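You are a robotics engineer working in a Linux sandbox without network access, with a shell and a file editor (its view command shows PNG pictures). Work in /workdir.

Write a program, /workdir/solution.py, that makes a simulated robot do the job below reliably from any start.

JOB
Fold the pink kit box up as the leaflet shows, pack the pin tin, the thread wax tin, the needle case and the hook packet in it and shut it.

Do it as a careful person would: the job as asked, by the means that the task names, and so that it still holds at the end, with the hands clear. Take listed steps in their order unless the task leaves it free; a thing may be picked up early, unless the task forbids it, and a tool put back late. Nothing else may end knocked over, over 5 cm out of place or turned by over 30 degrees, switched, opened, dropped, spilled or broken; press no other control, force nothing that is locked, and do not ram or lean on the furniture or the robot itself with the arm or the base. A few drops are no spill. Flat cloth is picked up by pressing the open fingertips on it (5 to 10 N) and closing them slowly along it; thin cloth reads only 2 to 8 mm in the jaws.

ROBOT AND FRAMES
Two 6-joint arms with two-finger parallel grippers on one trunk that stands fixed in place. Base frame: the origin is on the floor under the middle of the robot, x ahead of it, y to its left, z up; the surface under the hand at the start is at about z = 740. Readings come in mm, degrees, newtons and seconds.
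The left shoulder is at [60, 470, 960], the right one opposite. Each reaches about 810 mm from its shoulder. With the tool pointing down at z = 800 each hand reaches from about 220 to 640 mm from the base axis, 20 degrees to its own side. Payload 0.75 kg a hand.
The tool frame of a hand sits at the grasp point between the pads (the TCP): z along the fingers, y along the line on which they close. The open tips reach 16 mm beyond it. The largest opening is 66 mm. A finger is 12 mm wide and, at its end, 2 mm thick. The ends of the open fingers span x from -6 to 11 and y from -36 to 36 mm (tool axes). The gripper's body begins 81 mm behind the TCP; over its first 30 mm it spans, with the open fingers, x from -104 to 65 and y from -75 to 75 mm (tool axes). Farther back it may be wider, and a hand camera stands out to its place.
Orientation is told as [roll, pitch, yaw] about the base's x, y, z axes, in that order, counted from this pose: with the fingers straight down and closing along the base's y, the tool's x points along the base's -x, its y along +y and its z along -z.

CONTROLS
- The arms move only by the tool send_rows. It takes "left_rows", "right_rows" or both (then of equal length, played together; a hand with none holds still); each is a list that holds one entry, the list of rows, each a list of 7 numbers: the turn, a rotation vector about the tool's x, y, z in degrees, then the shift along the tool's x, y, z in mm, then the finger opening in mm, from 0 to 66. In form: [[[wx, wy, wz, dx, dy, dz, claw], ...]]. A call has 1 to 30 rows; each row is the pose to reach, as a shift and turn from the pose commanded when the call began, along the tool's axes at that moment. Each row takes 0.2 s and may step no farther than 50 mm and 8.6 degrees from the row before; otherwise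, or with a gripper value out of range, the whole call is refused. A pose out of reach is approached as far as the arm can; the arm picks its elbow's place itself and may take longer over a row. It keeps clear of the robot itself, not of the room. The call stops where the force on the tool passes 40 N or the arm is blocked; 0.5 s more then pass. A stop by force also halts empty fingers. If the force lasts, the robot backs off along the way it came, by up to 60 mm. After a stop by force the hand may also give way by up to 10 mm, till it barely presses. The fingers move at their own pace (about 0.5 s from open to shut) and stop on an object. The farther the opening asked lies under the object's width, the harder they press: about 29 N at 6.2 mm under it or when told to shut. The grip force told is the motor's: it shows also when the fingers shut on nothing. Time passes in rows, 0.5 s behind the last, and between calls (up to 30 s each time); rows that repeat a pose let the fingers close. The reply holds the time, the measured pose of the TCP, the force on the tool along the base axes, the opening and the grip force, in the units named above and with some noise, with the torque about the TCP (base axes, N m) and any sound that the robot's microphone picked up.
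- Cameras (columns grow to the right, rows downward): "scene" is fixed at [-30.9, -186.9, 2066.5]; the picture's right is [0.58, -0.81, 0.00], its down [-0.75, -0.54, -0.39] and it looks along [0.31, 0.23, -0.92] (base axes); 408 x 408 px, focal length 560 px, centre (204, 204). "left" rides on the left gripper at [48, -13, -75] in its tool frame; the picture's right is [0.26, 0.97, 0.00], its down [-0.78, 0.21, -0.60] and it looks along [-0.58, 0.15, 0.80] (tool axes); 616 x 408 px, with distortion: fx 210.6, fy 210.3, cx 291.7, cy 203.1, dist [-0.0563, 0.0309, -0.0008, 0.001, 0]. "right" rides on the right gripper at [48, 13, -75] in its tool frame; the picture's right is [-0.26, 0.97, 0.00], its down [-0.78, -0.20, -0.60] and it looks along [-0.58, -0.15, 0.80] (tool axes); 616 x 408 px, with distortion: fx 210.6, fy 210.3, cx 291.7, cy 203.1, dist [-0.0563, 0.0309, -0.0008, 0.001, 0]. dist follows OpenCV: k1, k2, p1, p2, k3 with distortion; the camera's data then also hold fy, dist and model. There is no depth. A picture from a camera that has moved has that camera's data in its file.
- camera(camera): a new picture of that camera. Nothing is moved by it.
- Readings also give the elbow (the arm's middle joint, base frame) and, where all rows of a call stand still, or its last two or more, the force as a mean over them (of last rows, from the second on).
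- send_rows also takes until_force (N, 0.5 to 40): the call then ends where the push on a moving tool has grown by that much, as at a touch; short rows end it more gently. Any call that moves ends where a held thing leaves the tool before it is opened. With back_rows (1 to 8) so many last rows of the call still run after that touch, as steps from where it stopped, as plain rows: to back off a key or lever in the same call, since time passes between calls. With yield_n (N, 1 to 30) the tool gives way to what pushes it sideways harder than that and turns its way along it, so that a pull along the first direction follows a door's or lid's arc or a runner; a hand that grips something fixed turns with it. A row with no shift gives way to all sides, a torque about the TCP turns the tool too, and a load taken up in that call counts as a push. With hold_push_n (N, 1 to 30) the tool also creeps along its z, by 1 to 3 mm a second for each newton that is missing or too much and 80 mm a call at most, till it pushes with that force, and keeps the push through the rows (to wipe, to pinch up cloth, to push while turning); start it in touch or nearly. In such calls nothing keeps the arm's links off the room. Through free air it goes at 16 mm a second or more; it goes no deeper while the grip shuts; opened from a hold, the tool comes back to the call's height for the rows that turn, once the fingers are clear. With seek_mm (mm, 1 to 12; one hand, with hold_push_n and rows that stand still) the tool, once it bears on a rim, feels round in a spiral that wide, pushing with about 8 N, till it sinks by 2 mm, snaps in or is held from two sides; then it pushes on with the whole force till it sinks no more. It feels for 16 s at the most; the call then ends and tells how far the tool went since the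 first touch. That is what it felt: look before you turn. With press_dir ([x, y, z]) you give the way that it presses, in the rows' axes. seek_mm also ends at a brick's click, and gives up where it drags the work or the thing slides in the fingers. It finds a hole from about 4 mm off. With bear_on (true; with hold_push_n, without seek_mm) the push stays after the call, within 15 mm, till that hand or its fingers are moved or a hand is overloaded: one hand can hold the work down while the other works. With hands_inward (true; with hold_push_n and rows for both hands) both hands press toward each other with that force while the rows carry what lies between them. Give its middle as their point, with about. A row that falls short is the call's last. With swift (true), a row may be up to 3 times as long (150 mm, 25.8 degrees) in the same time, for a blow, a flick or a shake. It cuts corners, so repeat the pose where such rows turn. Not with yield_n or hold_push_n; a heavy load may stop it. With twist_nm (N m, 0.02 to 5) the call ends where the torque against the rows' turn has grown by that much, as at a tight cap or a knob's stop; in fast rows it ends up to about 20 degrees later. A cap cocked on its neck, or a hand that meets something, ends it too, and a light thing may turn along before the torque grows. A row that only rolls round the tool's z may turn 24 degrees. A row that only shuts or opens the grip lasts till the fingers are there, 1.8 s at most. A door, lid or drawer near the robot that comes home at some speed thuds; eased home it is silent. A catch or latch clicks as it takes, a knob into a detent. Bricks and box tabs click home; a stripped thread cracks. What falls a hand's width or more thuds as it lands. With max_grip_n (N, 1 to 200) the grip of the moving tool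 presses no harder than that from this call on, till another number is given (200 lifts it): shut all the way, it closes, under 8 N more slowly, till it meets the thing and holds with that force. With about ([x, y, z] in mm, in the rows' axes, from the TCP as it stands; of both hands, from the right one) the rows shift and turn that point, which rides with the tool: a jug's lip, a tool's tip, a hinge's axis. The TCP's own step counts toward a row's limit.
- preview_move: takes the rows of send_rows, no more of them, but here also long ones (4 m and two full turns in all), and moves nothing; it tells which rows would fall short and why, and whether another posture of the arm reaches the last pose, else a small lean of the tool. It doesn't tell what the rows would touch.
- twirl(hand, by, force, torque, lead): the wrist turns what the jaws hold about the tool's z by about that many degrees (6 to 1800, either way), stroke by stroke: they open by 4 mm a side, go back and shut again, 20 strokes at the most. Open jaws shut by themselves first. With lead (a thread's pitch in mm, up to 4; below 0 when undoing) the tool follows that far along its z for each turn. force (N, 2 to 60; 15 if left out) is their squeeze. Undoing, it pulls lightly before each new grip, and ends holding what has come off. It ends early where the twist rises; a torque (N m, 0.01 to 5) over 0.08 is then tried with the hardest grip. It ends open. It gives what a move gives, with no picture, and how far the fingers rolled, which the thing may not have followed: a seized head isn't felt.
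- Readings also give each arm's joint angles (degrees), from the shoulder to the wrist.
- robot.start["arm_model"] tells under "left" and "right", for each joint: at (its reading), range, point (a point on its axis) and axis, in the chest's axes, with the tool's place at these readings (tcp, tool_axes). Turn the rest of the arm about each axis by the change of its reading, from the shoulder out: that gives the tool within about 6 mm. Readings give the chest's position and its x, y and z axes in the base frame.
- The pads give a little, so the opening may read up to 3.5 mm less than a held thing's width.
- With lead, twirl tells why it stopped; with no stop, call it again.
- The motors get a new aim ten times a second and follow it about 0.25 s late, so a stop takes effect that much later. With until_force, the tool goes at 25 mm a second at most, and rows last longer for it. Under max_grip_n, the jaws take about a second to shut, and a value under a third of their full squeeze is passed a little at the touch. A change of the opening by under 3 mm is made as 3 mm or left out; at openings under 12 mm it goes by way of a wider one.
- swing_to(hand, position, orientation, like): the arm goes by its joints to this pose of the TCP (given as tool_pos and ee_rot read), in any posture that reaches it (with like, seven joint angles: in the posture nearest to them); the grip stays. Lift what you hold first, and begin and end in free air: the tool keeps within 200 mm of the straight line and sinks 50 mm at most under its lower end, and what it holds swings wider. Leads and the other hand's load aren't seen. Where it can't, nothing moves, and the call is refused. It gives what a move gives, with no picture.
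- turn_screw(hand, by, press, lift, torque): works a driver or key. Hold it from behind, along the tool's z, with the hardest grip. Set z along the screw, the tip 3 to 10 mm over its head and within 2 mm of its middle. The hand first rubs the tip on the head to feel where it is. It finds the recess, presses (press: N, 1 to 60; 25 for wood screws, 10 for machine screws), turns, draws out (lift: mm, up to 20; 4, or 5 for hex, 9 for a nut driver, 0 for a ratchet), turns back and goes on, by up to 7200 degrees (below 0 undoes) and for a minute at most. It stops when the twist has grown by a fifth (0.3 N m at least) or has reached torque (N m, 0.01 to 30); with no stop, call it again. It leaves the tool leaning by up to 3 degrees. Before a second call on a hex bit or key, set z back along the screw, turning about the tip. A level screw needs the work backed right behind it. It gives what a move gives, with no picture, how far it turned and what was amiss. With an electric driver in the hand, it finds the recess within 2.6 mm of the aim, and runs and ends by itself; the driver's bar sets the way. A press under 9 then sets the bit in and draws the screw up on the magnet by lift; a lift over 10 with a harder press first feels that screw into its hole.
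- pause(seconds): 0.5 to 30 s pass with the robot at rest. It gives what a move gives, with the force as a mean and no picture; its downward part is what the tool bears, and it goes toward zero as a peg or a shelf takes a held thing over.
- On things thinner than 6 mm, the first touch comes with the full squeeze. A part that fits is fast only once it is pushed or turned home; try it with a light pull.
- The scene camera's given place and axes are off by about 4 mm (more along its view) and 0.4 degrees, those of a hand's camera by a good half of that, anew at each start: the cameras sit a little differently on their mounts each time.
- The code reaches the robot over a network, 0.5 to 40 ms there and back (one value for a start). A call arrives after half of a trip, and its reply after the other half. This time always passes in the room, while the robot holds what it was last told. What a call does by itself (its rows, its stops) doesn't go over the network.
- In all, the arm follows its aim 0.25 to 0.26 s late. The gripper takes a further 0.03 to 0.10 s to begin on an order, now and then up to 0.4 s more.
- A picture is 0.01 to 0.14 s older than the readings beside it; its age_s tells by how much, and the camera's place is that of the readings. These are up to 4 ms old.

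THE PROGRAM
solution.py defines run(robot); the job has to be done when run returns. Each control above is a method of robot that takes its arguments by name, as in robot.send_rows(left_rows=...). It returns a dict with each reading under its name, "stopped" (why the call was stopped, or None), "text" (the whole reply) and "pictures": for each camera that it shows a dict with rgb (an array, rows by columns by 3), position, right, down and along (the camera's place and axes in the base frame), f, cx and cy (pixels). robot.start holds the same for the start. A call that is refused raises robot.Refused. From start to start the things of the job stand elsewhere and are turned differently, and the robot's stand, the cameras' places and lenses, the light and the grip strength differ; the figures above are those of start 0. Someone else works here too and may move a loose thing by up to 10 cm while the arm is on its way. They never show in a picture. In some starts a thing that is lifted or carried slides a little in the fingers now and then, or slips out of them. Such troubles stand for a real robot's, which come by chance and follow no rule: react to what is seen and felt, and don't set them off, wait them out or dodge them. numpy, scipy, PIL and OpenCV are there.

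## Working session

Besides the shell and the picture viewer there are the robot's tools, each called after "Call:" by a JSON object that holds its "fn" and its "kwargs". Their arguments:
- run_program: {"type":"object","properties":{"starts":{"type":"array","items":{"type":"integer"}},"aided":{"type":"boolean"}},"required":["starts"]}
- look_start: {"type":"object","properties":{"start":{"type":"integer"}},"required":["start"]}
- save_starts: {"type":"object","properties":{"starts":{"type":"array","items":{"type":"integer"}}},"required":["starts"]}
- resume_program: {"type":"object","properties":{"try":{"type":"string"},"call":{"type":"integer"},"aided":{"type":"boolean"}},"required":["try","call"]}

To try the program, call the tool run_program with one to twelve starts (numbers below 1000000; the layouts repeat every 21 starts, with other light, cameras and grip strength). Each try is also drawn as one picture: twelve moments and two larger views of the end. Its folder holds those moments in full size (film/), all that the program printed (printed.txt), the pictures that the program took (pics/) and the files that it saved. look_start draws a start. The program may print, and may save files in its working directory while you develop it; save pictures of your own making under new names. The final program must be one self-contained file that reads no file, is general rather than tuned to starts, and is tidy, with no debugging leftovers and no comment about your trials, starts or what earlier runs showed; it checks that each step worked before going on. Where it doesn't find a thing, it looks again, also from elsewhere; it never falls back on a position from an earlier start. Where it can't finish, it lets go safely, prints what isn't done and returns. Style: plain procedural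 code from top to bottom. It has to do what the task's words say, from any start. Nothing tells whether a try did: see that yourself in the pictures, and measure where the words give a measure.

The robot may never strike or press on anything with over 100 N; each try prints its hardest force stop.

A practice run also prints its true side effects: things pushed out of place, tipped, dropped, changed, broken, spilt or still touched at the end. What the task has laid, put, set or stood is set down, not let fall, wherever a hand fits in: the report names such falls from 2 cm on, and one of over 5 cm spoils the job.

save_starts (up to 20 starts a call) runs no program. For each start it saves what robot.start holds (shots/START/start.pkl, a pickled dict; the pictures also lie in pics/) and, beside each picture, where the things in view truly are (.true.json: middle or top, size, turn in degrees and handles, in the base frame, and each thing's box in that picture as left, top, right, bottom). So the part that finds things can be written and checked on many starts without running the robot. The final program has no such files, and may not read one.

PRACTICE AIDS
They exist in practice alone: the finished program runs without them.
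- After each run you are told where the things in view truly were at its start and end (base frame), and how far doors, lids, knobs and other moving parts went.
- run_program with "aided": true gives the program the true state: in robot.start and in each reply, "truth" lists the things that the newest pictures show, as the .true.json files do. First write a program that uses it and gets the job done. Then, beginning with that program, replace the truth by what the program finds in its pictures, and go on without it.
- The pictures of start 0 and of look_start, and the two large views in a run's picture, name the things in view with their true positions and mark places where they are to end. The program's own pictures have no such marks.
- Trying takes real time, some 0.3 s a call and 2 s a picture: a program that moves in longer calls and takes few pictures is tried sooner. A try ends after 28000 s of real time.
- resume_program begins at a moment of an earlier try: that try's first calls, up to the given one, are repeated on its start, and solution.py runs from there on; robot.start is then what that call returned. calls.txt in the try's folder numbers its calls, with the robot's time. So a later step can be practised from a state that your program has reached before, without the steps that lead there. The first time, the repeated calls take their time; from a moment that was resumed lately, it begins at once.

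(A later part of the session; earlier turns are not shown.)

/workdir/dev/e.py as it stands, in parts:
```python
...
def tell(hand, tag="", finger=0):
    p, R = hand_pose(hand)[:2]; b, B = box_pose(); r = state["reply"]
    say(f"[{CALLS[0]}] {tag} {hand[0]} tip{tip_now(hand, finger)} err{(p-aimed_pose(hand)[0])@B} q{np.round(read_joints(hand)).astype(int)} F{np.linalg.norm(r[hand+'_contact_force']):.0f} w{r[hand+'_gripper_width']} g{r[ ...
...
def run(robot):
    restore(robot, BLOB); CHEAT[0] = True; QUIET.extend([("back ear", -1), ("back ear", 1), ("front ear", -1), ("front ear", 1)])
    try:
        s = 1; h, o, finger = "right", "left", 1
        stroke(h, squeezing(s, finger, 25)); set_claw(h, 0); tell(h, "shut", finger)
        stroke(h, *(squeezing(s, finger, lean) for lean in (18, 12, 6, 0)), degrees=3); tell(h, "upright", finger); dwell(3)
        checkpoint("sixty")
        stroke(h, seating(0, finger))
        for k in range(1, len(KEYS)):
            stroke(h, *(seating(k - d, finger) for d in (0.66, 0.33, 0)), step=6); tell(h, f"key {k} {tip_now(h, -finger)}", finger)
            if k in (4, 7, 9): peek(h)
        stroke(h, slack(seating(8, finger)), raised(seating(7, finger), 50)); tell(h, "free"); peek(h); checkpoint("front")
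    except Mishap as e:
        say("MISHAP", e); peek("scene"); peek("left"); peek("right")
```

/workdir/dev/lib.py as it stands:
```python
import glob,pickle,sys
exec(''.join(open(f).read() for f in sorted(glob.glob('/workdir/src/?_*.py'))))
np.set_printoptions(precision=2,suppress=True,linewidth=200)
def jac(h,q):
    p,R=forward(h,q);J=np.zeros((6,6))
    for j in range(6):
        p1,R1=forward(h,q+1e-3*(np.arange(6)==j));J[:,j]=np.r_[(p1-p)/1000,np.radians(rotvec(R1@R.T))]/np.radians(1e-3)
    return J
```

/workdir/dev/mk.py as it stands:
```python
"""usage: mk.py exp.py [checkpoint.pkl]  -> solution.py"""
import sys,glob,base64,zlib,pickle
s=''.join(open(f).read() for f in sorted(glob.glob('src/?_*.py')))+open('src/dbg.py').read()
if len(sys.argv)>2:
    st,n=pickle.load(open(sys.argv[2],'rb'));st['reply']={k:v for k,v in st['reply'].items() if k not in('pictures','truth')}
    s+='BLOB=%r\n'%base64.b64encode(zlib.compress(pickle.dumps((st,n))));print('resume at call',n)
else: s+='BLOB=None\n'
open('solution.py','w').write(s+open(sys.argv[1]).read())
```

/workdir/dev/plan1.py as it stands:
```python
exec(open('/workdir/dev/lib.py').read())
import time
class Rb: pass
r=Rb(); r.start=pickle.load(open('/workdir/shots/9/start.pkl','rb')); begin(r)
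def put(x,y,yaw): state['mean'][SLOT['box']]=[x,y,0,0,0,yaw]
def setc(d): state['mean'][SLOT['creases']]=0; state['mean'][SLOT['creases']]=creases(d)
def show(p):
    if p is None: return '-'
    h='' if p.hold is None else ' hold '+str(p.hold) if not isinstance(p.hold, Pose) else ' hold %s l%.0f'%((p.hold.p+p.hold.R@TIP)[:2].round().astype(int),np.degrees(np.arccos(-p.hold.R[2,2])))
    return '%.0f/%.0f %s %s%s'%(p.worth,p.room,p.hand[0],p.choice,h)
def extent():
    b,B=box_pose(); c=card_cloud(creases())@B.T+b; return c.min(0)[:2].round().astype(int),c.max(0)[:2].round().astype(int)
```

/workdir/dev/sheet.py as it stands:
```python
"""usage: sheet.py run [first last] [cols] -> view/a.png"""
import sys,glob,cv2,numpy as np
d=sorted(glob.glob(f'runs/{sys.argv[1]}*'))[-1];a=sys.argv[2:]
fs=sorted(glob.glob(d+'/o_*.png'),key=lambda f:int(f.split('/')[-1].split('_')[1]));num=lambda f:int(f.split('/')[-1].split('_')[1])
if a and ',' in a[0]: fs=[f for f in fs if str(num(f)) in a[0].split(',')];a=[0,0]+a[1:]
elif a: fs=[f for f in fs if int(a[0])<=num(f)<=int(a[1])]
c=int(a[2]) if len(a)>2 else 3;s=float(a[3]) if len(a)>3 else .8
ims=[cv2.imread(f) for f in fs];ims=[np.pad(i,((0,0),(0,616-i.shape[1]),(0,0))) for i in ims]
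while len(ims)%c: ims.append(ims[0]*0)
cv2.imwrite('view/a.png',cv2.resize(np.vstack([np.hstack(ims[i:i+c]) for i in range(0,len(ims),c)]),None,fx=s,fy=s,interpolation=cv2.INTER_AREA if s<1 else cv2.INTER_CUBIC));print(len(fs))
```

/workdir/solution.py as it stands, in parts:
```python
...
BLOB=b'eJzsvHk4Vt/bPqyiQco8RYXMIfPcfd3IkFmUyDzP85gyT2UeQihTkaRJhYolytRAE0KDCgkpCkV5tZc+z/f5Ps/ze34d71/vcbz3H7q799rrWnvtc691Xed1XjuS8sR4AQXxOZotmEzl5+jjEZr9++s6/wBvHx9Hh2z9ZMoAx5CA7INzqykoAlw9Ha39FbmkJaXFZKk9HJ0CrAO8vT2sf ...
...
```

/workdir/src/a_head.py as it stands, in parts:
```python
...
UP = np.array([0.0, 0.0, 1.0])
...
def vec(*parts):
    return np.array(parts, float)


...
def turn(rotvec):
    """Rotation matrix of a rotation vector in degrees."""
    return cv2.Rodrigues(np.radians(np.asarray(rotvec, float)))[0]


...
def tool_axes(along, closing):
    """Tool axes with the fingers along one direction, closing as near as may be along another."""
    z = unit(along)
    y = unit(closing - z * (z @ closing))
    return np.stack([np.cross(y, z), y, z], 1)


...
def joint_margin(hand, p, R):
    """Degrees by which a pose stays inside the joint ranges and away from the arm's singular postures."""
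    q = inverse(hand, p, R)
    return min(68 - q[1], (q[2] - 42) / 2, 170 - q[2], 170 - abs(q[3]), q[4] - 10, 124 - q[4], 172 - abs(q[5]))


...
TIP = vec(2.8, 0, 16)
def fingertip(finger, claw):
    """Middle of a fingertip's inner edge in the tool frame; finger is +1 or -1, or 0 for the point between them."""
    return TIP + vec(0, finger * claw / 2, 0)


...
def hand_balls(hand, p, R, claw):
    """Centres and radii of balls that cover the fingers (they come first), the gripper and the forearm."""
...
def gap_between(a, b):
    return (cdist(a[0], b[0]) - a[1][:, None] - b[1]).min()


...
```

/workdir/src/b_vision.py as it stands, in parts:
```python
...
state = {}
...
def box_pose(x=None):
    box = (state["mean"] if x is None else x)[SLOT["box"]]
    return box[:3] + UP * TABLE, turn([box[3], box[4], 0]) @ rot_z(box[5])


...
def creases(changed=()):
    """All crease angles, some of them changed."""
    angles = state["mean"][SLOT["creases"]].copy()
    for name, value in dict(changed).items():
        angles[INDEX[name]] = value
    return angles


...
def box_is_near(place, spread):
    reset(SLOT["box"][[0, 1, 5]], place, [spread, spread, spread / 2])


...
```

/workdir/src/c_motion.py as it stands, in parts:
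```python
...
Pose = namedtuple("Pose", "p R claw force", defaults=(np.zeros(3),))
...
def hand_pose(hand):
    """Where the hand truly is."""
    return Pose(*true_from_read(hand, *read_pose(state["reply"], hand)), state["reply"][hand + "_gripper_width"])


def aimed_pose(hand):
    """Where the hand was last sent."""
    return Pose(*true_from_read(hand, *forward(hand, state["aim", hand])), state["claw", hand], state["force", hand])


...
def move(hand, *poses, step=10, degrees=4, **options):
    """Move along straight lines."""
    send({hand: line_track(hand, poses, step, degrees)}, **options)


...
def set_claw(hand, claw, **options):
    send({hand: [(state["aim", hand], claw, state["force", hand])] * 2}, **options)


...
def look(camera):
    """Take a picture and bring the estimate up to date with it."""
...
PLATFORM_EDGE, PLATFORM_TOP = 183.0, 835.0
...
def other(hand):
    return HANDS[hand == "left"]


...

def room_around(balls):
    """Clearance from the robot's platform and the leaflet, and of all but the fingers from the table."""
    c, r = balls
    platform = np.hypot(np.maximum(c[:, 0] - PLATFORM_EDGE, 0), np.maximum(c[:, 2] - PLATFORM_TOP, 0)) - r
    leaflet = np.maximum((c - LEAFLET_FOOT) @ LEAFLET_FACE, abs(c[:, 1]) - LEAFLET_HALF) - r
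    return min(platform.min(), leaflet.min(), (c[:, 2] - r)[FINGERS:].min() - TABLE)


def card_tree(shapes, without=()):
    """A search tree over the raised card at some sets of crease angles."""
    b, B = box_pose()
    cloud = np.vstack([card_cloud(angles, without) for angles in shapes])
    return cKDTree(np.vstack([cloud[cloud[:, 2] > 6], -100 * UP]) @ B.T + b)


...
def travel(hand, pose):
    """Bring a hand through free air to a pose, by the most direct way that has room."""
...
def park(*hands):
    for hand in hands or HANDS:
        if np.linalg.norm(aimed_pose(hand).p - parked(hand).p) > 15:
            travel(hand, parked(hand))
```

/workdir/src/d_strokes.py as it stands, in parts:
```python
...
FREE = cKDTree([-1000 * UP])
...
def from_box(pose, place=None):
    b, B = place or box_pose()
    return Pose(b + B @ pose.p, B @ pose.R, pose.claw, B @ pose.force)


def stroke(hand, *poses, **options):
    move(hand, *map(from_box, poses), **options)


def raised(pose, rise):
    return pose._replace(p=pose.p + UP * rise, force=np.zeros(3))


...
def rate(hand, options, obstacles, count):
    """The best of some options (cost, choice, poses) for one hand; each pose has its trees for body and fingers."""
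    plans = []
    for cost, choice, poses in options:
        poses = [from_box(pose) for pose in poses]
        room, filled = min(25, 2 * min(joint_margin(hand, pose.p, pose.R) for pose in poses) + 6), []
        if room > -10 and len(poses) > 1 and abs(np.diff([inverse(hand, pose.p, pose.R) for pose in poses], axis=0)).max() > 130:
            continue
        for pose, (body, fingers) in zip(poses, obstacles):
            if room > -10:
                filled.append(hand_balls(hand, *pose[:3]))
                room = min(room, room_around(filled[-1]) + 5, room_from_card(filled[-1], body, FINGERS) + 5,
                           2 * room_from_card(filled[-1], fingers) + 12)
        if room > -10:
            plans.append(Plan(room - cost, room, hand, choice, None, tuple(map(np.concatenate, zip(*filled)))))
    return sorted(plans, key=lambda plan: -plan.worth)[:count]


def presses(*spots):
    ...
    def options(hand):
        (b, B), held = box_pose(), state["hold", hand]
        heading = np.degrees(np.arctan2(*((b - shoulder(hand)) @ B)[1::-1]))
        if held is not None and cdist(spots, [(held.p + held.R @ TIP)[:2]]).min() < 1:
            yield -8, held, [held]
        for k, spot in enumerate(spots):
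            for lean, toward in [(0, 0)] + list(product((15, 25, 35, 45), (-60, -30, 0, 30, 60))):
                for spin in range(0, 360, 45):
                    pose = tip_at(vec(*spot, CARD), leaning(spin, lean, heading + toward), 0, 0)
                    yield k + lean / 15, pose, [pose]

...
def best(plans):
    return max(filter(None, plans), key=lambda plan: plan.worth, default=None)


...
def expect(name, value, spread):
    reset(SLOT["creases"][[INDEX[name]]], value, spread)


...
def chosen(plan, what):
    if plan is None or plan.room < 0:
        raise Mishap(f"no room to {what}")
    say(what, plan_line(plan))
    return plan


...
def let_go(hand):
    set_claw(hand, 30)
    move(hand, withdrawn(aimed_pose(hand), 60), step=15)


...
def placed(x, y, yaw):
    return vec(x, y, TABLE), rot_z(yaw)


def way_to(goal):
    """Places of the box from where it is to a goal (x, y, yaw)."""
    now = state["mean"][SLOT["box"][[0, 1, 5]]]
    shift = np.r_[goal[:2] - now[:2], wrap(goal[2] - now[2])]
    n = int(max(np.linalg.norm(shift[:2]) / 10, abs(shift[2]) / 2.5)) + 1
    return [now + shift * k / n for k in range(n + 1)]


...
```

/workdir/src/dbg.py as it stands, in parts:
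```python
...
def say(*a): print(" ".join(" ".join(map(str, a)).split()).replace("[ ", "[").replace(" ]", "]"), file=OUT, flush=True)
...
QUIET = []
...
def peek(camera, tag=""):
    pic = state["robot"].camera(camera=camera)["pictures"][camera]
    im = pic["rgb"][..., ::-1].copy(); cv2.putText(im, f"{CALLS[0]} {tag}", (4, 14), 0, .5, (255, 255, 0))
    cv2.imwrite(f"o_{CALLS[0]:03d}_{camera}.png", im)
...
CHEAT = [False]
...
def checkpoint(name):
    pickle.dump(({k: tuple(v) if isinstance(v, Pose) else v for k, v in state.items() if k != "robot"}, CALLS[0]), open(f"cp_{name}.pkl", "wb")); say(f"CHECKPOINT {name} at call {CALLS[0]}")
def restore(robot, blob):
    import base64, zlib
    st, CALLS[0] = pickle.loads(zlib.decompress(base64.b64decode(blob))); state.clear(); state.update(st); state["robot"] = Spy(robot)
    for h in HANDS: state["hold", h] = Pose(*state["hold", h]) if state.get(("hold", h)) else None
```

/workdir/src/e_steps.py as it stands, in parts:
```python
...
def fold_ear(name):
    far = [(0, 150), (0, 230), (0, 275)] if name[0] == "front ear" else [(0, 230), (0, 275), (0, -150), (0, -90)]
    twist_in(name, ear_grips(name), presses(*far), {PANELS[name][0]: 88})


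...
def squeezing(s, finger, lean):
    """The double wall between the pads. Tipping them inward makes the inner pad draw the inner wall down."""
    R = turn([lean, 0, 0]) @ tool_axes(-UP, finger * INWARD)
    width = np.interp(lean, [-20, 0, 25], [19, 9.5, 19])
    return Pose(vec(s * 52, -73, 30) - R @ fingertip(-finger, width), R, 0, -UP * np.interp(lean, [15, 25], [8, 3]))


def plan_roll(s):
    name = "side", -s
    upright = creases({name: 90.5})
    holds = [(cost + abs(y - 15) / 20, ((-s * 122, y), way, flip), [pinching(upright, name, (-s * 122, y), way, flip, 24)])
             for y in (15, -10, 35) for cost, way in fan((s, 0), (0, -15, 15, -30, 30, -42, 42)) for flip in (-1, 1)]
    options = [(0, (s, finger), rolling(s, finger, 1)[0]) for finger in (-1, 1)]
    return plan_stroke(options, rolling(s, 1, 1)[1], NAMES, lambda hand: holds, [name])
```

```bash
cd /workdir; cat runs/039*/dbg.txt; python3 dev/sheet.py 039 180 260 2 0.9
```

```text
[203] shut r tip[50.3 -59.1 30.6] err[-1.4 -2.8 -7.] q[28 35 99 34 37 0] F8 w18.2 g30.6 (396,-117,4,1,t1) front=91 rim=20 inner=137 ssi-=91 ssi+=90
[204] upright r tip[49.8 -67.9 21.5] err[-2.1 -3.5 -8.4] q[37 40 86 -1 51 36] F13 w8.1 g28.9 (395,-117,2,1) front=91 rim=54 inner=124 ssi-=91 ssi+=91
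CHECKPOINT sixty at call 205
[207] key 1 [49.5 -79.8 24.2] r tip[49.4 -56. 24.] err[-2.5 4.2 -4.9] q[38 39 86 -1 51 35] F15 w23.8 g1.1 (396,-116,1,2) front=89 rim=42 inner=115 ssi-=91 ssi+=89
[208] key 2 [16.4 -95.2 44.] r tip[51.6 -50.5 28.6] err[-0.6 5.2 -0.9] q[40 44 75 -4 71 77] F13 w58.8 g1.3 (395,-118,1,0) front=86 rim=37 inner=106 ssi-=91 ssi+=89
[209] key 3 [3.8 -75.6 61.] r tip[51.3 -50.1 29.4] err[-0.1 4.3 -1.1] q[38 57 53 3 96 97] F17 w61.9 g0.4 (395,-119,1,0) front=86 rim=37 inner=106 ssi-=90 ssi+=89
[210] key 4 [-2.1 -64. 57.3] r tip[48.9 -49.9 24.6] err[-2.6 4.2 -5.4] q[36 57 54 9 95 107] F23 w61.6 g0.0 (395,-119,1,0) front=87 rim=37 inner=112 ssi-=90 ssi+=89
[212] key 5 [-2.9 -63.5 48.2] r tip[48.2 -49.5 22.3] err[-3.3 4.6 -7.7] q[37 52 62 7 86 108] F21 w58.5 g0.1 (395,-119,1,0) rim=37 inner=113 ssi-=90 ssi+=89
[213] key 6 [-5.1 -60.2 39.2] r tip[46.4 -48.9 12.9] err[-5.3 5.9 -13.5] q[39 55 58 3 89 112] F17 w58.5 g0.0 (395,-119,1,0) rim=37 inner=117 ssi-=90 ssi+=89
[214] key 7 [-4.9 -59.9 34.5] r tip[46.5 -51.9 8.5] err[-5.1 4.1 -15.5] q[41 58 54 -1 93 116] F16 w57.7 g0.1 (395,-119,1,0) rim=39 inner=121 ssi-=90 ssi+=89
[216] key 8 [-8.1 -59.9 28.8] r tip[44.8 -55. 3.4] err[-7.4 4.1 -21.5] q[43 61 50 -5 97 121] F11 w58.5 g0.1 (395,-120,1,0) rim=40 inner=125 ssi-=90 ssi+=89
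[217] key 9 [-6.5 -60.6 26.5] r tip[44. -59.4 2.9] err[-7. 3.6 -23.] q[44 65 45 -8 102 124] F21 w55.4 g0.1 (395,-120,1,0) rim=44 inner=126 ssi-=90 ssi+=89
[219] free r tip[25.8 -60.5 66.3] err[-0.1 -0.5 -7.5] q[40 53 52 -1 100 115] F13 w58.5 g0.2 (395,-120,1,0) rim=30 inner=80 ssi-=90 ssi+=81
CHECKPOINT front at call 220
4
```

View /workdir/view/a.png

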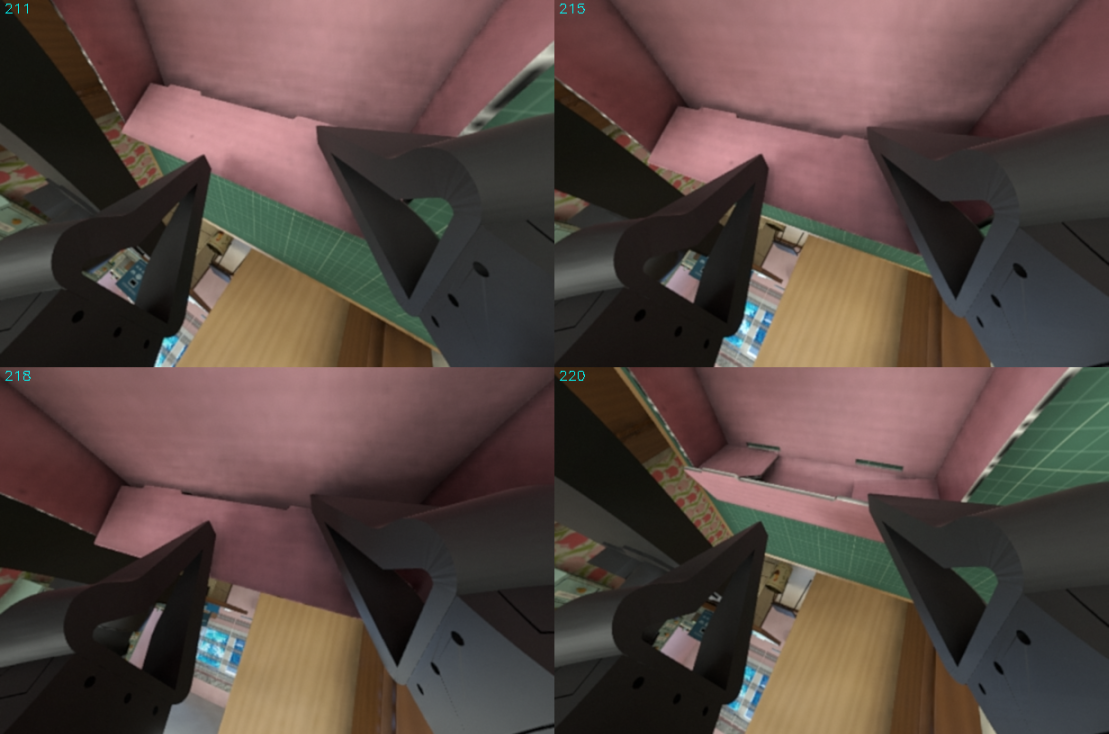

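```bash
cd /workdir; cat >> src/e_steps.py <<'EOF'


RIDGE = vec(0, -65.5, 54)


def ridge_presses(s):
    """Ways to set shut fingertips across the ridge of the double wall, toward its end at side s."""
    for x, across, along, flip in product((85, 70, 55, 40), (0, 10, 20, 30, 40, -10, -20), (0, 12, 24, 36), (-1, 1)):
        R = turn([-across, 0, 0]) @ turn([0, s * along, 0]) @ tool_axes(-UP, vec(flip, 0, 0))
        pose = Pose(RIDGE + vec(s * x, 0, 0) - R @ TIP, R, 0)
        yield abs(across) / 3 + along / 12, pose, [pose]


def plan_beside(hand, options, busy):
    """The best option for one hand while the other has a pose."""
    tree, rest = card_tree([creases()]), hand_balls(other(hand), *busy[:3])
    plans = []
    for plan in rate(hand, options, [(tree, FREE)], 500):
        room = min(plan.room, 0.7 * gap_between(plan.balls, rest))
        plans.append(plan._replace(worth=plan.worth - plan.room + room, room=room))
    return best(plans)
EOF
cat > /tmp/t.py <<'EOF'
exec(open('/workdir/dev/plan1.py').read())
setc({"front":90,"rim":60,"inner":120,("side",1):90,("side",-1):90,("front ear",1):90,("front ear",-1):90,("back ear",1):82,("back ear",-1):82})
def d(p):
    if p is None: return '-'
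    c=p.choice; return '%.0f/%.0f x%.0f z%s'%(p.worth,p.room,(c.p+c.R@TIP)[0],np.degrees(np.arcsin(c.R[:2,2])).round())
for pl in [(388,-116,1),(360,-116,0),(360,-110,-15),(350,-100,-25),(350,-100,-35),(340,-80,-45),(320,-50,-55),(380,-110,-15),(380,-110,-30)]:
    put(*pl); pin=from_box(squeezing(1,1,0)); b=hand_balls('right',*pin[:3])
    print(pl,extent(),'pinch',round(room_around(b)),round(joint_margin('right',pin.p,pin.R)),d(plan_beside('left',ridge_presses(-1),pin)))
for pl in [(400,-10,180),(380,0,180),(380,20,195),(360,30,210),(380,60,180),(380,100,180)]:
  for f in (1,-1):
    put(*pl); pin=from_box(squeezing(1,f,0)); b=hand_balls('left',*pin[:3])
    print(pl,f,extent(),'pinch',round(room_around(b)),round(joint_margin('left',pin.p,pin.R)),d(plan_beside('right',ridge_presses(-1),pin)), '|', end=' ')
    pin=from_box(squeezing(-1,f,0)); b=hand_balls('left',*pin[:3]); print(round(room_around(b)),round(joint_margin('left',pin.p,pin.R)),d(plan_beside('right',ridge_presses(1),pin)))
put(400,-10,180); setc({"front":40,"rim":3,"inner":51,("side",1):80,("side",-1):80,("front ear",1):82,("front ear",-1):82,("back ear",1):82,("back ear",-1):82})
print(show(plan_roll(1)),show(plan_roll(-1)))
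EOF
time python3 /tmp/t.py
```

```text
(388, -116, 1) (array([ 252, -189]), array([517, 177])) pinch 107 22 8/22 x-85 z[ 12. -39.]
(360, -116, 0) (array([ 228, -188]), array([492, 176])) pinch 107 26 2/17 x-70 z[ 12. -39.]
(360, -110, -15) (array([ 248, -204]), array([546, 191])) pinch 107 28 9/17 x-85 z[ 12. -20.]
(350, -100, -25) (array([ 232, -206]), array([566, 196])) pinch 107 30 13/17 x-85 z[ 12. -10.]
(350, -100, -35) (array([ 230, -214]), array([589, 182])) pinch 107 32 15/16 x-85 z[12.  0.]
(340, -80, -45) (array([ 221, -199]), array([600, 180])) pinch 82 32 15/16 x-85 z[12.  0.]
(320, -50, -55) (array([ 206, -170]), array([603, 189])) pinch 45 32 10/21 x-85 z[ 12. -29.]
(380, -110, -15) (array([ 268, -204]), array([566, 191])) pinch 107 26 11/24 x-40 z[ 36. -24.]
(380, -110, -30) (array([ 261, -220]), array([609, 180])) pinch 107 29 15/21 x-40 z[36. -8.]
(400, -10, 180) 1 (array([ 268, -302]), array([532,  62])) pinch 58 19 -1/12 x-85 z[  0. -40.] | 107 5 -1/15 x70 z[-36. -31.]
(400, -10, 180) -1 (array([ 268, -302]), array([532,  62])) pinch 104 18 -11/3 x-85 z[  0. -40.] | 106 4 21/24 x70 z[-36.   0.]
(380, 0, 180) 1 (array([ 248, -292]), array([512,  72])) pinch 45 22 -1/12 x-85 z[  0. -40.] | 107 10 -4/12 x55 z[-36. -31.]
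(380, 0, 180) -1 (array([ 248, -292]), array([512,  72])) pinch 84 21 -11/3 x-85 z[  0. -40.] | 107 9 17/20 x40 z[-36.   0.]
(380, 20, 195) 1 (array([ 268, -282]), array([566, 114])) pinch 39 24 -14/-1 x-55 z[  0. -40.] | 107 17 -4/12 x55 z[-36. -31.]
(380, 20, 195) -1 (array([ 268, -282]), array([566, 114])) pinch 68 23 -18/-4 x-55 z[  0. -40.] | 107 17 16/19 x40 z[-36.   0.]
(360, 30, 210) 1 (array([ 241, -261]), array([589, 140])) pinch 33 25 -22/-12 x-40 z[  0. -30.] | 86 23 -5/9 x85 z[-12. -39.]
(360, 30, 210) -1 (array([ 241, -261]), array([589, 140])) pinch 41 25 -27/-14 x-40 z[  0. -40.] | 107 23 16/17 x85 z[-12.   0.]
(380, 60, 180) 1 (array([ 248, -232]), array([512, 132])) pinch 45 29 -14/-1 x-55 z[  0. -40.] | 107 18 -4/12 x55 z[-36. -31.]
(380, 60, 180) -1 (array([ 248, -232]), array([512, 132])) pinch 84 28 -18/-4 x-55 z[  0. -40.] | 107 18 13/22 x40 z[-36. -16.]
(380, 100, 180) 1 (array([ 248, -192]), array([512, 172])) pinch 45 33 - | 107 23 -4/12 x55 z[-36. -31.]
(380, 100, 180) -1 (array([ 248, -192]), array([512, 172])) pinch 84 33 - | 107 22 9/25 x55 z[-24. -36.]
9/13 l (1, 1) hold ((-122, 35), array([ 0.97, -0.26]), -1) -
real	0m4.675s
user	0m4.075s
sys	0m0.191s
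```

```bash
cd /workdir; cat dev/common.py > dev/e.py; cat >> dev/e.py <<'EOF'
def run(robot):
    restore(robot, BLOB); CHEAT[0] = True; QUIET.extend([("back ear", -1), ("back ear", 1), ("front ear", -1), ("front ear", 1)])
    try:
        s = 1; h, o, finger = "right", "left", 1
        for n, v in (("front", 90), ("rim", 58), ("inner", 122), (("side", 1), 90), (("front ear", 1), 90), (("front ear", -1), 90)): expect(n, v, 1)
        let_go(o); park(o)
        b, B = box_pose(); now = aimed_pose(h); held = Pose((now.p - b) @ B, B.T @ now.R, 0, -1 * UP); held.p[2] = ((hand_pose(h).p - b) @ B)[2]
        goal = vec(352, -105, -28)
        move(h, *(from_box(held, placed(*place)) for place in way_to(goal)[::2] + [goal]), step=25); tell(h, "moved")
        box_is_near(goal, 5)
        plan = chosen(plan_beside(o, ridge_presses(-s), hand_pose(h)), "press")
        travel(o, from_box(raised(plan.choice, 45))); look(o)
        stroke(o, raised(plan.choice, 10)); look(o); tell(o, "above")
        checkpoint("prepress")
        stroke(o, plan.choice._replace(force=-6 * UP), step=4); tell(o, "on"); peek(o)
        set_claw(h, 8.5); tell(h, "eased")
        for f in (10, 15, 20, 25):
            move(o, hand_pose(o)._replace(claw=0, force=-f * UP)); tell(o, f"press {f}")
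        set_claw(h, 0); tell(h, "squeezed"); peek(o)
        move(o, hand_pose(o)._replace(claw=0), raised(hand_pose(o), 40)._replace(claw=0)); let_go(h); tell(h, "free"); peek(h); checkpoint("front")
    except Mishap as e:
        say("MISHAP", e); peek("scene"); peek("left"); peek("right")
EOF
python3 dev/mk.py dev/e.py runs/039_start9/cp_sixty.pkl
```

```text
resume at call 205
```

Call:
{"fn": "resume_program", "kwargs": {"try": "039_start9", "call": 205, "aided": true}}

```text
start 9: the program ran to its end; ended at 463 s after 21 calls; force stops 0; side effects: kitbox front is still touched; kitbox inner is still touched; picture: runs/040_start9/film.png
truly, at the start (base frame, mm): pink kit box middle [448.0, -71.0, 741.0], turned 0.0 degrees; pin tin middle [528.0, 374.0, 757.0], turned -88.0 degrees; pink kit box inside top [448.0, -69.0, 743.0], turned 0.0 degrees; thread wax tin middle [532.0, 294.0, 757.0], turned -88.0 degrees; needle case middle [455.0, 331.0, 757.0], turned -84.0 degrees; hook packet middle [382.0, 328.0, 757.0], turned -93.0 degrees; notions board middle [460.0, 331.0, 744.0], turned -88.0 degrees; pink kit box left side middle [328.0, -71.0, 741.0], turned to 0.0 degrees (shut 90.0, open 0.0); pink kit box left back ear middle [328.0, 25.0, 741.0], turned to 0.0 degrees (shut 90.0, open 0.0); pink kit box lid flap middle [449.0, 201.0, 741.0], turned to 0.0 degrees (shut 90.0, open 0.0); pink kit box left lid wing middle [339.0, 119.0, 741.0], turned to 0.0 degrees (shut 90.0, open 0.0); pink kit box left front ear middle [328.0, -168.0, 741.0], turned to -0.0 degrees (shut 90.0, open 0.0); pink kit box back wall middle [449.0, 25.0, 741.0], turned to -0.0 degrees (shut 90.0, open 0.0); pink kit box lid middle [449.0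, 115.0, 741.0], turned to 0.0 degrees (shut 90.0, open 0.0); pink kit box front wall middle [448.0, -167.0, 741.0], turned to -0.0 degrees (shut 90.0, open 0.0); pink kit box wall top middle [448.0, -194.0, 741.0], turned to -0.0 degrees (shut 90.0, open 0.0)
truly, at the end (base frame, mm): pink kit box middle [357.0, -113.0, 777.0], turned -27.0 degrees; pin tin middle [528.0, 374.0, 757.0], turned -88.0 degrees; pink kit box inside top [357.0, -111.0, 778.0], turned -27.0 degrees; thread wax tin middle [532.0, 294.0, 757.0], turned -88.0 degrees; needle case middle [455.0, 331.0, 757.0], turned -84.0 degrees; hook packet middle [382.0, 328.0, 757.0], turned -93.0 degrees; pink kit box wall top middle [325.0, -172.0, 838.0], turned to 39.3 degrees (shut 90.0, open 0.0); pink kit box inner wall middle [334.0, -155.0, 823.0], turned to 94.2 degrees (shut 90.0, open 0.0); pink kit box front wall middle [324.0, -175.0, 811.0], turned to 83.4 degrees (shut 90.0, open 0.0); pink kit box right side middle [444.0, -154.0, 803.0], turned to 88.6 degrees (shut 90.0, open 0.0); pink kit box left side middle [271.0, -65.0, 798.0], turned to 88.6 degrees (shut 90.0, open 0.0); pink kit box right back ear middle [453.0, -78.0, 792.0], turned to 81.3 degrees (shut 90.0, open 0.0); pink kit box back wall middle [400.0, -29.0, 763.0], turned to 1.4 degrees (shut 90.0, open 0.0); pink kit box lid middle [442.0, 51.0, 754.0], turned to 1.5 degrees (shut 90.0, open 0.0); pink kit box right lid wing middle [541.0, 3.0, 756.0], turned to 0.1 degrees (shut 90.0, open 0.0); pink kit box left lid wing middle [345.0, 104.0, 751.0], turned to 0.3 degrees (shut 90.0, open 0.0)
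truly, parts that move: pink kit box left side turns from 90 (shut) to 0 (open) degrees: 0 at the start, 0 to 91.4 on the way, 88.6 at the end; pink kit box left back ear turns from 90 (shut) to 0 (open) degrees: 0 at the start, 0 to 81.6 on the way, 81.6 at the end; pink kit box lid flap turns from 90 (shut) to 0 (open) degrees: 0 at the start, 0 to 0.2 on the way, 0.2 at the end; pink kit box left lid wing turns from 90 (shut) to 0 (open) degrees: 0 at the start, 0 to 0.3 on the way, 0.3 at the end; pink kit box left front ear turns from 90 (shut) to 0 (open) degrees: -0 at the start, -0 to 90.1 on the way, 90 at the end; pink kit box back wall turns from 90 (shut) to 0 (open) degrees: -0 at the start, -1.5 to 1.4 on the way, 1.4 at the end; pink kit box lid turns from 90 (shut) to 0 (open) degrees: 0 at the start, -0.4 to 1.5 on the way, 1.5 at the end; pink kit box front wall turns from 90 (shut) to 0 (open) degrees: -0 at the start, -0 to 90.7 on the way, 83.4 at the end
```

```bash
cd /workdir; cat runs/040*/dbg.txt | cut -c1-330; python3 dev/sheet.py 040 180 260 3 0.75
```

```text
[209] moved r tip[-21.4 -73.1 21.] err[2.1 0.7 0.1] q[43 30 104 -1 41 70] F12 w8.1 g28.7 (361,-103,2,-26) front=91 rim=59 inner=121 back=-1 ssi-=91 ssi+=91
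press PLAN 14/18 l Pose(p=array([-88.3, -60. , 68.9]), R=array([[0. , -1. , 0.2], [-1. , -0. , -0.2], [0.2, -0.2, -1.]]), claw=0, force=array([0., 0., 0.]))
[211] look left 365/387 EST [350.9 -105.5 -27.1] front=90 rim=58 inner=122 ssi-=90 ssi+=90 TRUE (360,-103,2,-26) front=91 rim=59 inner=121 back=-1 ssi-=91 ssi+=91
[213] look left 349/358 EST [350.9 -105.4 -27.] front=91 rim=59 inner=121 back=-1 ssi-=91 ssi+=91 TRUE (360,-103,2,-27) front=91 rim=59 inner=121 back=-1 ssi-=91 ssi+=91
[213] above l tip[-84.8 -64. 57.8] err[0.5 1.9 -5.] q[73 54 52 -5 58 140] F5 w0.0 g25.4 (360,-103,2,-27) front=91 rim=59 inner=121 back=-1 ssi-=91 ssi+=91
CHECKPOINT prepress at call 213
[214] on l tip[-85.6 -62.3 51.1] err[-0.4 1.9 -0.8] q[73 54 53 -5 57 140] F20 w0.0 g25.8 (360,-103,3,-26,t1) front=90 rim=60 inner=120 back=-1 ssi-=91 ssi+=91
[216] eased r tip[52.8 -67.5 21.4] err[0.8 0.8 0.4] q[43 30 104 -1 41 70] F6 w9.5 g3.0 (360,-103,3,-26,t2) front=90 rim=60 inner=119 back=-2 ssi-=91 ssi+=91
[217] press 10 l tip[-85. -63.3 51.1] err[0.1 0.1 -0.] q[73 54 53 -5 57 140] F20 w0.0 g26.0 (360,-103,3,-26,t1) front=90 rim=60 inner=119 back=-2 ssi-=91 ssi+=91
[218] left hand out of reach, approached as far as the arm can: row 1 (row 1: the arm would meet the robot's body; short by 5.0 mm and 1.0 degrees)
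[218] press 15 l tip[-85. -62.8 51.] err[-0. 0.5 -0.1] q[73 54 53 -5 57 141] F19 w0.0 g25.0 (360,-104,3,-26,t1) front=90 rim=61 inner=119 back=-1 ssi-=91 ssi+=91
[219] left hand out of reach, approached as far as the arm can: row 1 (row 1: the arm would meet the robot's body; short by 6.0 mm and 1.0 degrees)
[219] press 20 l tip[-85. -62.5 51.] err[0.1 0.3 -0.] q[73 54 53 -5 57 141] F22 w0.0 g25.4 (360,-104,2,-26) front=90 rim=61 inner=118 ssi-=91 ssi+=91
[220] left hand out of reach, approached as far as the arm can: row 1 (row 1: the arm would meet the robot's body; short by 6.0 mm and 1.0 degrees)
[220] press 25 l tip[-85.1 -62.5 51.] err[-0.1 -0. -0.] q[74 54 53 -5 57 141] F22 w0.0 g26.8 (360,-104,2,-26) front=90 rim=61 inner=118 ssi-=91 ssi+=91
[221] squeezed r tip[52.6 -67.5 22.] err[0.7 0.8 1.] q[43 30 105 -1 41 70] F1 w8.1 g31.9 (360,-104,2,-26) front=90 rim=61 inner=119 ssi-=91 ssi+=91
[225] free r tip[51.5 -66.8 78.4] err[-0.3 1.6 -2.6] q[43 24 102 -1 50 70] F9 w30.2 g1.6 (357,-113,37,-27,t9) front=83 rim=39 inner=94 back=1 lid=2 ssi-=89 ssi+=89
CHECKPOINT front at call 226
5
```

View /workdir/view/a.png

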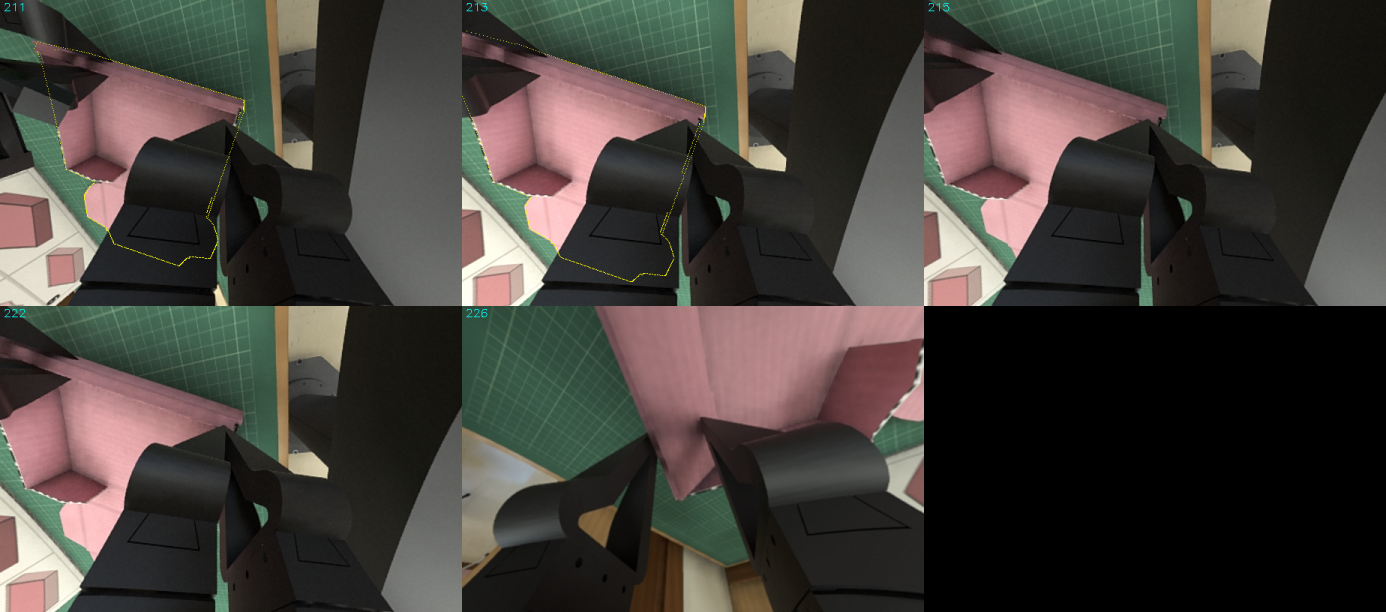

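```bash
cd /workdir; python3 - <<'EOF'
s=open('src/c_motion.py').read()
s=s.replace('''def room_around(balls):
    """Clearance from the robot's platform and the leaflet, and of all but the fingers from the table."""
    c, r = balls
    platform = np.hypot(np.maximum(c[:, 0] - PLATFORM_EDGE, 0), np.maximum(c[:, 2] - PLATFORM_TOP, 0)) - r''','''def room_around(balls, press=0):
    """Clearance from the leaflet, of all but the fingers from the table, and of the hand as it is aimed for
    pressing down from the robot's platform."""
    c, r = balls
    platform = np.hypot(np.maximum(c[:, 0] - PLATFORM_EDGE, 0), np.maximum(c[:, 2] - 2.5 * press - PLATFORM_TOP, 0)) - r''')
open('src/c_motion.py','w').write(s)
s=open('src/d_strokes.py').read()
s=s.replace('room_around(filled[-1]) + 5,','room_around(filled[-1], -pose.force[2]) + 5,')
s=s.replace('yield k + lean / 15, pose, [pose]','yield k + lean / 15, pose, [pose._replace(force=-18 * UP)]')
open('src/d_strokes.py','w').write(s)
s=open('src/e_steps.py').read()
s=s.replace('yield abs(across) / 3 + along / 12, pose, [pose]','yield abs(across) / 3 + along / 12, pose, [pose._replace(force=-28 * UP)]')
open('src/e_steps.py','w').write(s)
EOF
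cat > /tmp/t.py <<'EOF'
exec(open('/workdir/dev/plan1.py').read())
setc({"front":90,"rim":60,"inner":120,("side",1):90,("side",-1):90,("front ear",1):90,("front ear",-1):90,("back ear",1):82,("back ear",-1):82})
def d(p):
    if p is None: return '-'
    c=p.choice; return '%.0f/%.0f x%.0f z%s'%(p.worth,p.room,(c.p+c.R@TIP)[0],np.degrees(np.arcsin(c.R[:2,2])).round())
for pl in [(388,-116,1),(350,-100,-28),(380,-110,-15),(380,-110,-30),(385,-105,-28),(395,-110,-20),(365,-95,-40)]:
    put(*pl); pin=from_box(squeezing(1,1,0)); b=hand_balls('right',*pin[:3])
    print(pl,*extent(),'pinch',round(room_around(b)),round(joint_margin('right',pin.p,pin.R)),d(plan_beside('left',ridge_presses(-1),pin)))
for pl in [(400,-10,180),(380,-10,165),(400,-10,165),(400,-30,160),(400,-20,150),(400,-60,180),(380,-60,195),(380,-40,210),(380,-80,210)]:
    put(*pl); pin=from_box(squeezing(1,1,0)); b=hand_balls('left',*pin[:3])
    print(pl,*extent(),'pinch',round(room_around(b)),round(joint_margin('left',pin.p,pin.R)),d(plan_beside('right',ridge_presses(-1),pin)))
EOF
python3 /tmp/t.py
```

```text
(388, -116, 1) [ 252 -189] [517 177] pinch 107 22 8/22 x-85 z[ 12. -39.]
(350, -100, -28) [ 231 -208] [574 193] pinch 107 31 1/13 x-40 z[ 24. -27.]
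(380, -110, -15) [ 268 -204] [566 191] pinch 107 26 10/23 x-40 z[ 36. -24.]
(380, -110, -30) [ 261 -220] [609 180] pinch 107 29 15/21 x-40 z[36. -8.]
(385, -105, -28) [ 266 -213] [609 188] pinch 107 28 15/21 x-40 z[36. -8.]
(395, -110, -20) [ 280 -210] [597 190] pinch 107 26 14/22 x-70 z[ 24. -18.]
(365, -95, -40) [ 245 -212] [613 177] pinch 107 31 10/25 x-85 z[ 12. -39.]
(400, -10, 180) [ 268 -302] [532  62] pinch 58 19 -1/12 x-85 z[  0. -40.]
(380, -10, 165) [ 194 -311] [492  84] pinch 60 20 6/20 x-85 z[ 12. -39.]
(400, -10, 165) [ 214 -311] [512  84] pinch 75 18 3/18 x-70 z[ 12. -39.]
(400, -30, 160) [ 198 -330] [515  70] pinch 83 15 10/25 x-85 z[ 12. -39.]
(400, -20, 150) [ 171 -310] [519  90] pinch 102 13 10/25 x-85 z[ 12. -39.]
(400, -60, 180) [ 268 -352] [532  12] pinch 58 11 2/17 x-70 z[ 12. -39.]
(380, -60, 195) [ 268 -362] [566  34] pinch 39 12 1/15 x-55 z[ 12. -39.]
(380, -40, 210) [ 261 -331] [609  70] pinch 38 13 -5/8 x-70 z[  0. -40.]
(380, -80, 210) [ 261 -371] [609  30] pinch 38 4 -1/12 x-85 z[  0. -40.]
```

```bash
cd /workdir; sed -i 's/goal = vec(352, -105, -28)/goal = vec(388, -110, -20)/; s/for f in (10, 15, 20, 25)/for f in (12, 17, 22, 28)/' dev/e.py; python3 dev/mk.py dev/e.py runs/039_start9/cp_sixty.pkl
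```

```text
resume at call 205
```

Call:
{"fn": "resume_program", "kwargs": {"try": "039_start9", "call": 205, "aided": true}}

```text
start 9: the program ran to its end; ended at 463 s after 21 calls; force stops 0; side effects: kitbox front is still touched; kitbox inner is still touched; picture: runs/041_start9/film.png
truly, at the start (base frame, mm): pink kit box middle [448.0, -71.0, 741.0], turned 0.0 degrees; pin tin middle [528.0, 374.0, 757.0], turned -88.0 degrees; pink kit box inside top [448.0, -69.0, 743.0], turned 0.0 degrees; thread wax tin middle [532.0, 294.0, 757.0], turned -88.0 degrees; needle case middle [455.0, 331.0, 757.0], turned -84.0 degrees; hook packet middle [382.0, 328.0, 757.0], turned -93.0 degrees; notions board middle [460.0, 331.0, 744.0], turned -88.0 degrees; pink kit box left side middle [328.0, -71.0, 741.0], turned to 0.0 degrees (shut 90.0, open 0.0); pink kit box left back ear middle [328.0, 25.0, 741.0], turned to 0.0 degrees (shut 90.0, open 0.0); pink kit box lid flap middle [449.0, 201.0, 741.0], turned to 0.0 degrees (shut 90.0, open 0.0); pink kit box left lid wing middle [339.0, 119.0, 741.0], turned to 0.0 degrees (shut 90.0, open 0.0); pink kit box left front ear middle [328.0, -168.0, 741.0], turned to -0.0 degrees (shut 90.0, open 0.0); pink kit box back wall middle [449.0, 25.0, 741.0], turned to -0.0 degrees (shut 90.0, open 0.0); pink kit box lid middle [449.0, 115.0, 741.0], turned to 0.0 degrees (shut 90.0, open 0.0); pink kit box front wall middle [448.0, -167.0, 741.0], turned to -0.0 degrees (shut 90.0, open 0.0); pink kit box wall top middle [448.0, -194.0, 741.0], turned to -0.0 degrees (shut 90.0, open 0.0)
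truly, at the end (base frame, mm): pink kit box middle [395.0, -118.0, 770.0], turned -19.0 degrees; pin tin middle [528.0, 374.0, 757.0], turned -88.0 degrees; pink kit box inside top [395.0, -116.0, 771.0], turned -19.0 degrees; thread wax tin middle [532.0, 294.0, 757.0], turned -88.0 degrees; needle case middle [455.0, 331.0, 757.0], turned -84.0 degrees; hook packet middle [382.0, 328.0, 757.0], turned -93.0 degrees; pink kit box left front ear middle [307.0, -156.0, 799.0], turned to 88.9 degrees (shut 90.0, open 0.0); pink kit box left side middle [302.0, -83.0, 788.0], turned to 87.2 degrees (shut 90.0, open 0.0); pink kit box wall top middle [369.0, -182.0, 829.0], turned to 39.6 degrees (shut 90.0, open 0.0); pink kit box inner wall middle [376.0, -162.0, 817.0], turned to 87.9 degrees (shut 90.0, open 0.0); pink kit box front wall middle [370.0, -184.0, 802.0], turned to 82.9 degrees (shut 90.0, open 0.0); pink kit box right side middle [486.0, -147.0, 799.0], turned to 87.2 degrees (shut 90.0, open 0.0); pink kit box right back ear middle [485.0, -70.0, 790.0], turned to 81.2 degrees (shut 90.0, open 0.0); pink kit box back wall middle [426.0, -28.0, 759.0], turned to 1.6 degrees (shut 90.0, open 0.0); pink kit box left lid wing middle [353.0, 96.0, 746.0], turned to 0.3 degrees (shut 90.0, open 0.0); pink kit box lid middle [456.0, 57.0, 752.0], turned to 1.6 degrees (shut 90.0, open 0.0)
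truly, parts that move: pink kit box left side turns from 90 (shut) to 0 (open) degrees: 0 at the start, 0 to 91.4 on the way, 87.2 at the end; pink kit box left back ear turns from 90 (shut) to 0 (open) degrees: 0 at the start, 0 to 81.6 on the way, 81.5 at the end; pink kit box lid flap turns from 90 (shut) to 0 (open) degrees: 0 at the start, 0 to 0 on the way, 0 at the end; pink kit box left lid wing turns from 90 (shut) to 0 (open) degrees: 0 at the start, 0 to 0.3 on the way, 0.3 at the end; pink kit box left front ear turns from 90 (shut) to 0 (open) degrees: -0 at the start, -0 to 90.1 on the way, 88.9 at the end; pink kit box back wall turns from 90 (shut) to 0 (open) degrees: -0 at the start, -0.8 to 1.6 on the way, 1.6 at the end; pink kit box lid turns from 90 (shut) to 0 (open) degrees: 0 at the start, -0.1 to 1.6 on the way, 1.6 at the end; pink kit box front wall turns from 90 (shut) to 0 (open) degrees: -0 at the start, -0 to 90.7 on the way, 82.9 at the end
```

```bash
cd /workdir; cat runs/041*/dbg.txt | cut -c1-330; python3 dev/sheet.py 041 180 260 3 0.75
```

```text
[209] moved r tip[25.6 -75.8 21.3] err[1.6 1.5 0.3] q[39 35 94 -1 46 57] F15 w8.1 g27.9 (396,-107,2,-18) front=91 rim=58 inner=121 ssi-=91 ssi+=91
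press PLAN 12/23 l Pose(p=array([-88.3, -55.2, 66.2]), R=array([[0. , -1. , 0.2], [-0.9, -0.1, -0.5], [0.5, -0.2, -0.8]]), claw=0, force=array([0., 0., 0.]))
[211] look left 434/448 EST [386.2 -109.3 -18.9] front=90 rim=58 inner=122 ssi-=90 ssi+=91 TRUE (396,-107,2,-18) front=91 rim=59 inner=121 ssi-=91 ssi+=91
[213] look left 266/266 EST [386.4 -108.9 -18.7] front=90 rim=58 inner=121 ssi-=91 ssi+=91 TRUE (396,-107,2,-18) front=91 rim=59 inner=121 ssi-=91 ssi+=91
[213] above l tip[-87.1 -64.1 53.8] err[-0.6 1.2 -5.7] q[67 51 63 15 37 132] F4 w0.0 g25.5 (396,-107,2,-18) front=91 rim=59 inner=121 ssi-=91 ssi+=91
CHECKPOINT prepress at call 213
[214] on l tip[-86.4 -63.1 47.6] err[-1.8 2.1 -4.1] q[67 52 64 15 35 131] F14 w0.0 g25.8 (396,-107,2,-18) front=90 rim=59 inner=120 back=-1 ssi-=91 ssi+=91
[216] eased r tip[52.5 -68.8 21.6] err[-0. 1.4 0.5] q[39 35 95 -1 46 58] F2 w9.8 g4.5 (396,-108,2,-18,t1) front=90 rim=58 inner=119 back=-1 ssi-=88 ssi+=88
[217] press 12 l tip[-86.1 -63.1 47.8] err[-0. 0.6 -0.] q[67 52 64 15 35 132] F21 w0.0 g26.0 (396,-108,2,-18) front=90 rim=59 inner=119 ssi-=88 ssi+=88
[218] press 17 l tip[-86.3 -62.5 47.4] err[-0.2 0.5 -0.4] q[67 52 64 14 35 132] F25 w0.0 g25.0 (396,-108,2,-18) front=90 rim=66 inner=114 ssi-=88 ssi+=88
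[219] press 22 l tip[-87.6 -57.4 40.7] err[-1.1 4.9 -6.6] q[67 52 64 13 36 132] F29 w0.0 g25.4 (396,-107,2,-18) front=90 rim=65 inner=115 ssi-=88 ssi+=88
[220] press 28 l tip[-88.3 -56.4 40.6] err[-0.7 0.8 -0.] q[67 52 64 13 37 133] F32 w0.0 g25.9 (396,-107,2,-19) front=90 rim=63 inner=116 ssi-=88 ssi+=88
[221] squeezed r tip[51.4 -67.9 22.1] err[-1.1 2.2 1.1] q[39 35 95 -1 46 58] F6 w8.1 g31.4 (396,-106,2,-19) front=90 rim=62 inner=118 ssi-=88 ssi+=88
[225] free r tip[50.9 -68.8 76.7] err[-1.5 1.5 -4.2] q[39 29 92 -1 55 58] F7 w30.2 g0.5 (395,-118,30,-19,t8) front=83 rim=40 inner=88 back=2 ssi-=87 ssi+=87
CHECKPOINT front at call 226
5
```

```bash
cd /workdir; cat dev/common.py > dev/e.py; cat >> dev/e.py <<'EOF'
def run(robot):
    restore(robot, BLOB); CHEAT[0] = True; QUIET.extend([("back ear", -1), ("back ear", 1), ("front ear", -1), ("front ear", 1)])
    try:
        s = 1; h, o, finger = "right", "left", 1
        b, B = box_pose(); R = B.T @ aimed_pose(o).R
        at = Pose(vec(-85, -69.5, 54) - R @ TIP, R, 0)
        stroke(o, raised(at, 14)); stroke(o, raised(at, 8), step=3); tell(o, "above")
        stroke(o, at._replace(force=-6 * UP), step=4); tell(o, "on")
        move(o, hand_pose(o)._replace(claw=0, force=B @ vec(0, -2, -16))); tell(o, "press"); peek(o)
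        checkpoint("pressing")
        now = hand_pose(h); pivot = now.p + now.R @ fingertip(finger, 9)
        for lean in (-6, -12, -18, -24):
            R = B @ turn([lean, 0, 0]) @ B.T @ now.R
            w = 9 * np.cos(np.radians(lean)) - 28 * np.sin(np.radians(lean))
            move(h, Pose(pivot + UP * lean / 8 - R @ fingertip(finger, w), R, 0, -6 * UP), degrees=2); tell(h, f"lean {lean}", finger)
        move(o, hand_pose(o)._replace(claw=0, force=B @ vec(0, -3, -23))); tell(o, "press more"); peek(o)
        set_claw(h, state["reply"][h + "_gripper_width"] - 1.5); tell(h, "eased", finger)
        move(h, now._replace(claw=7.5, force=-6 * UP), degrees=2); tell(h, "upright", finger)
        set_claw(h, 0); tell(h, "squeezed"); peek(o)
        move(o, hand_pose(o)._replace(claw=0), raised(hand_pose(o), 40)._replace(claw=0)); set_claw(h, 30); tell(h, "free"); peek(h); checkpoint("front")
    except Mishap as e:
        say("MISHAP", e); peek("scene"); peek("left"); peek("right")
EOF
python3 dev/mk.py dev/e.py runs/041_start9/cp_prepress.pkl
```

```text
resume at call 213
```

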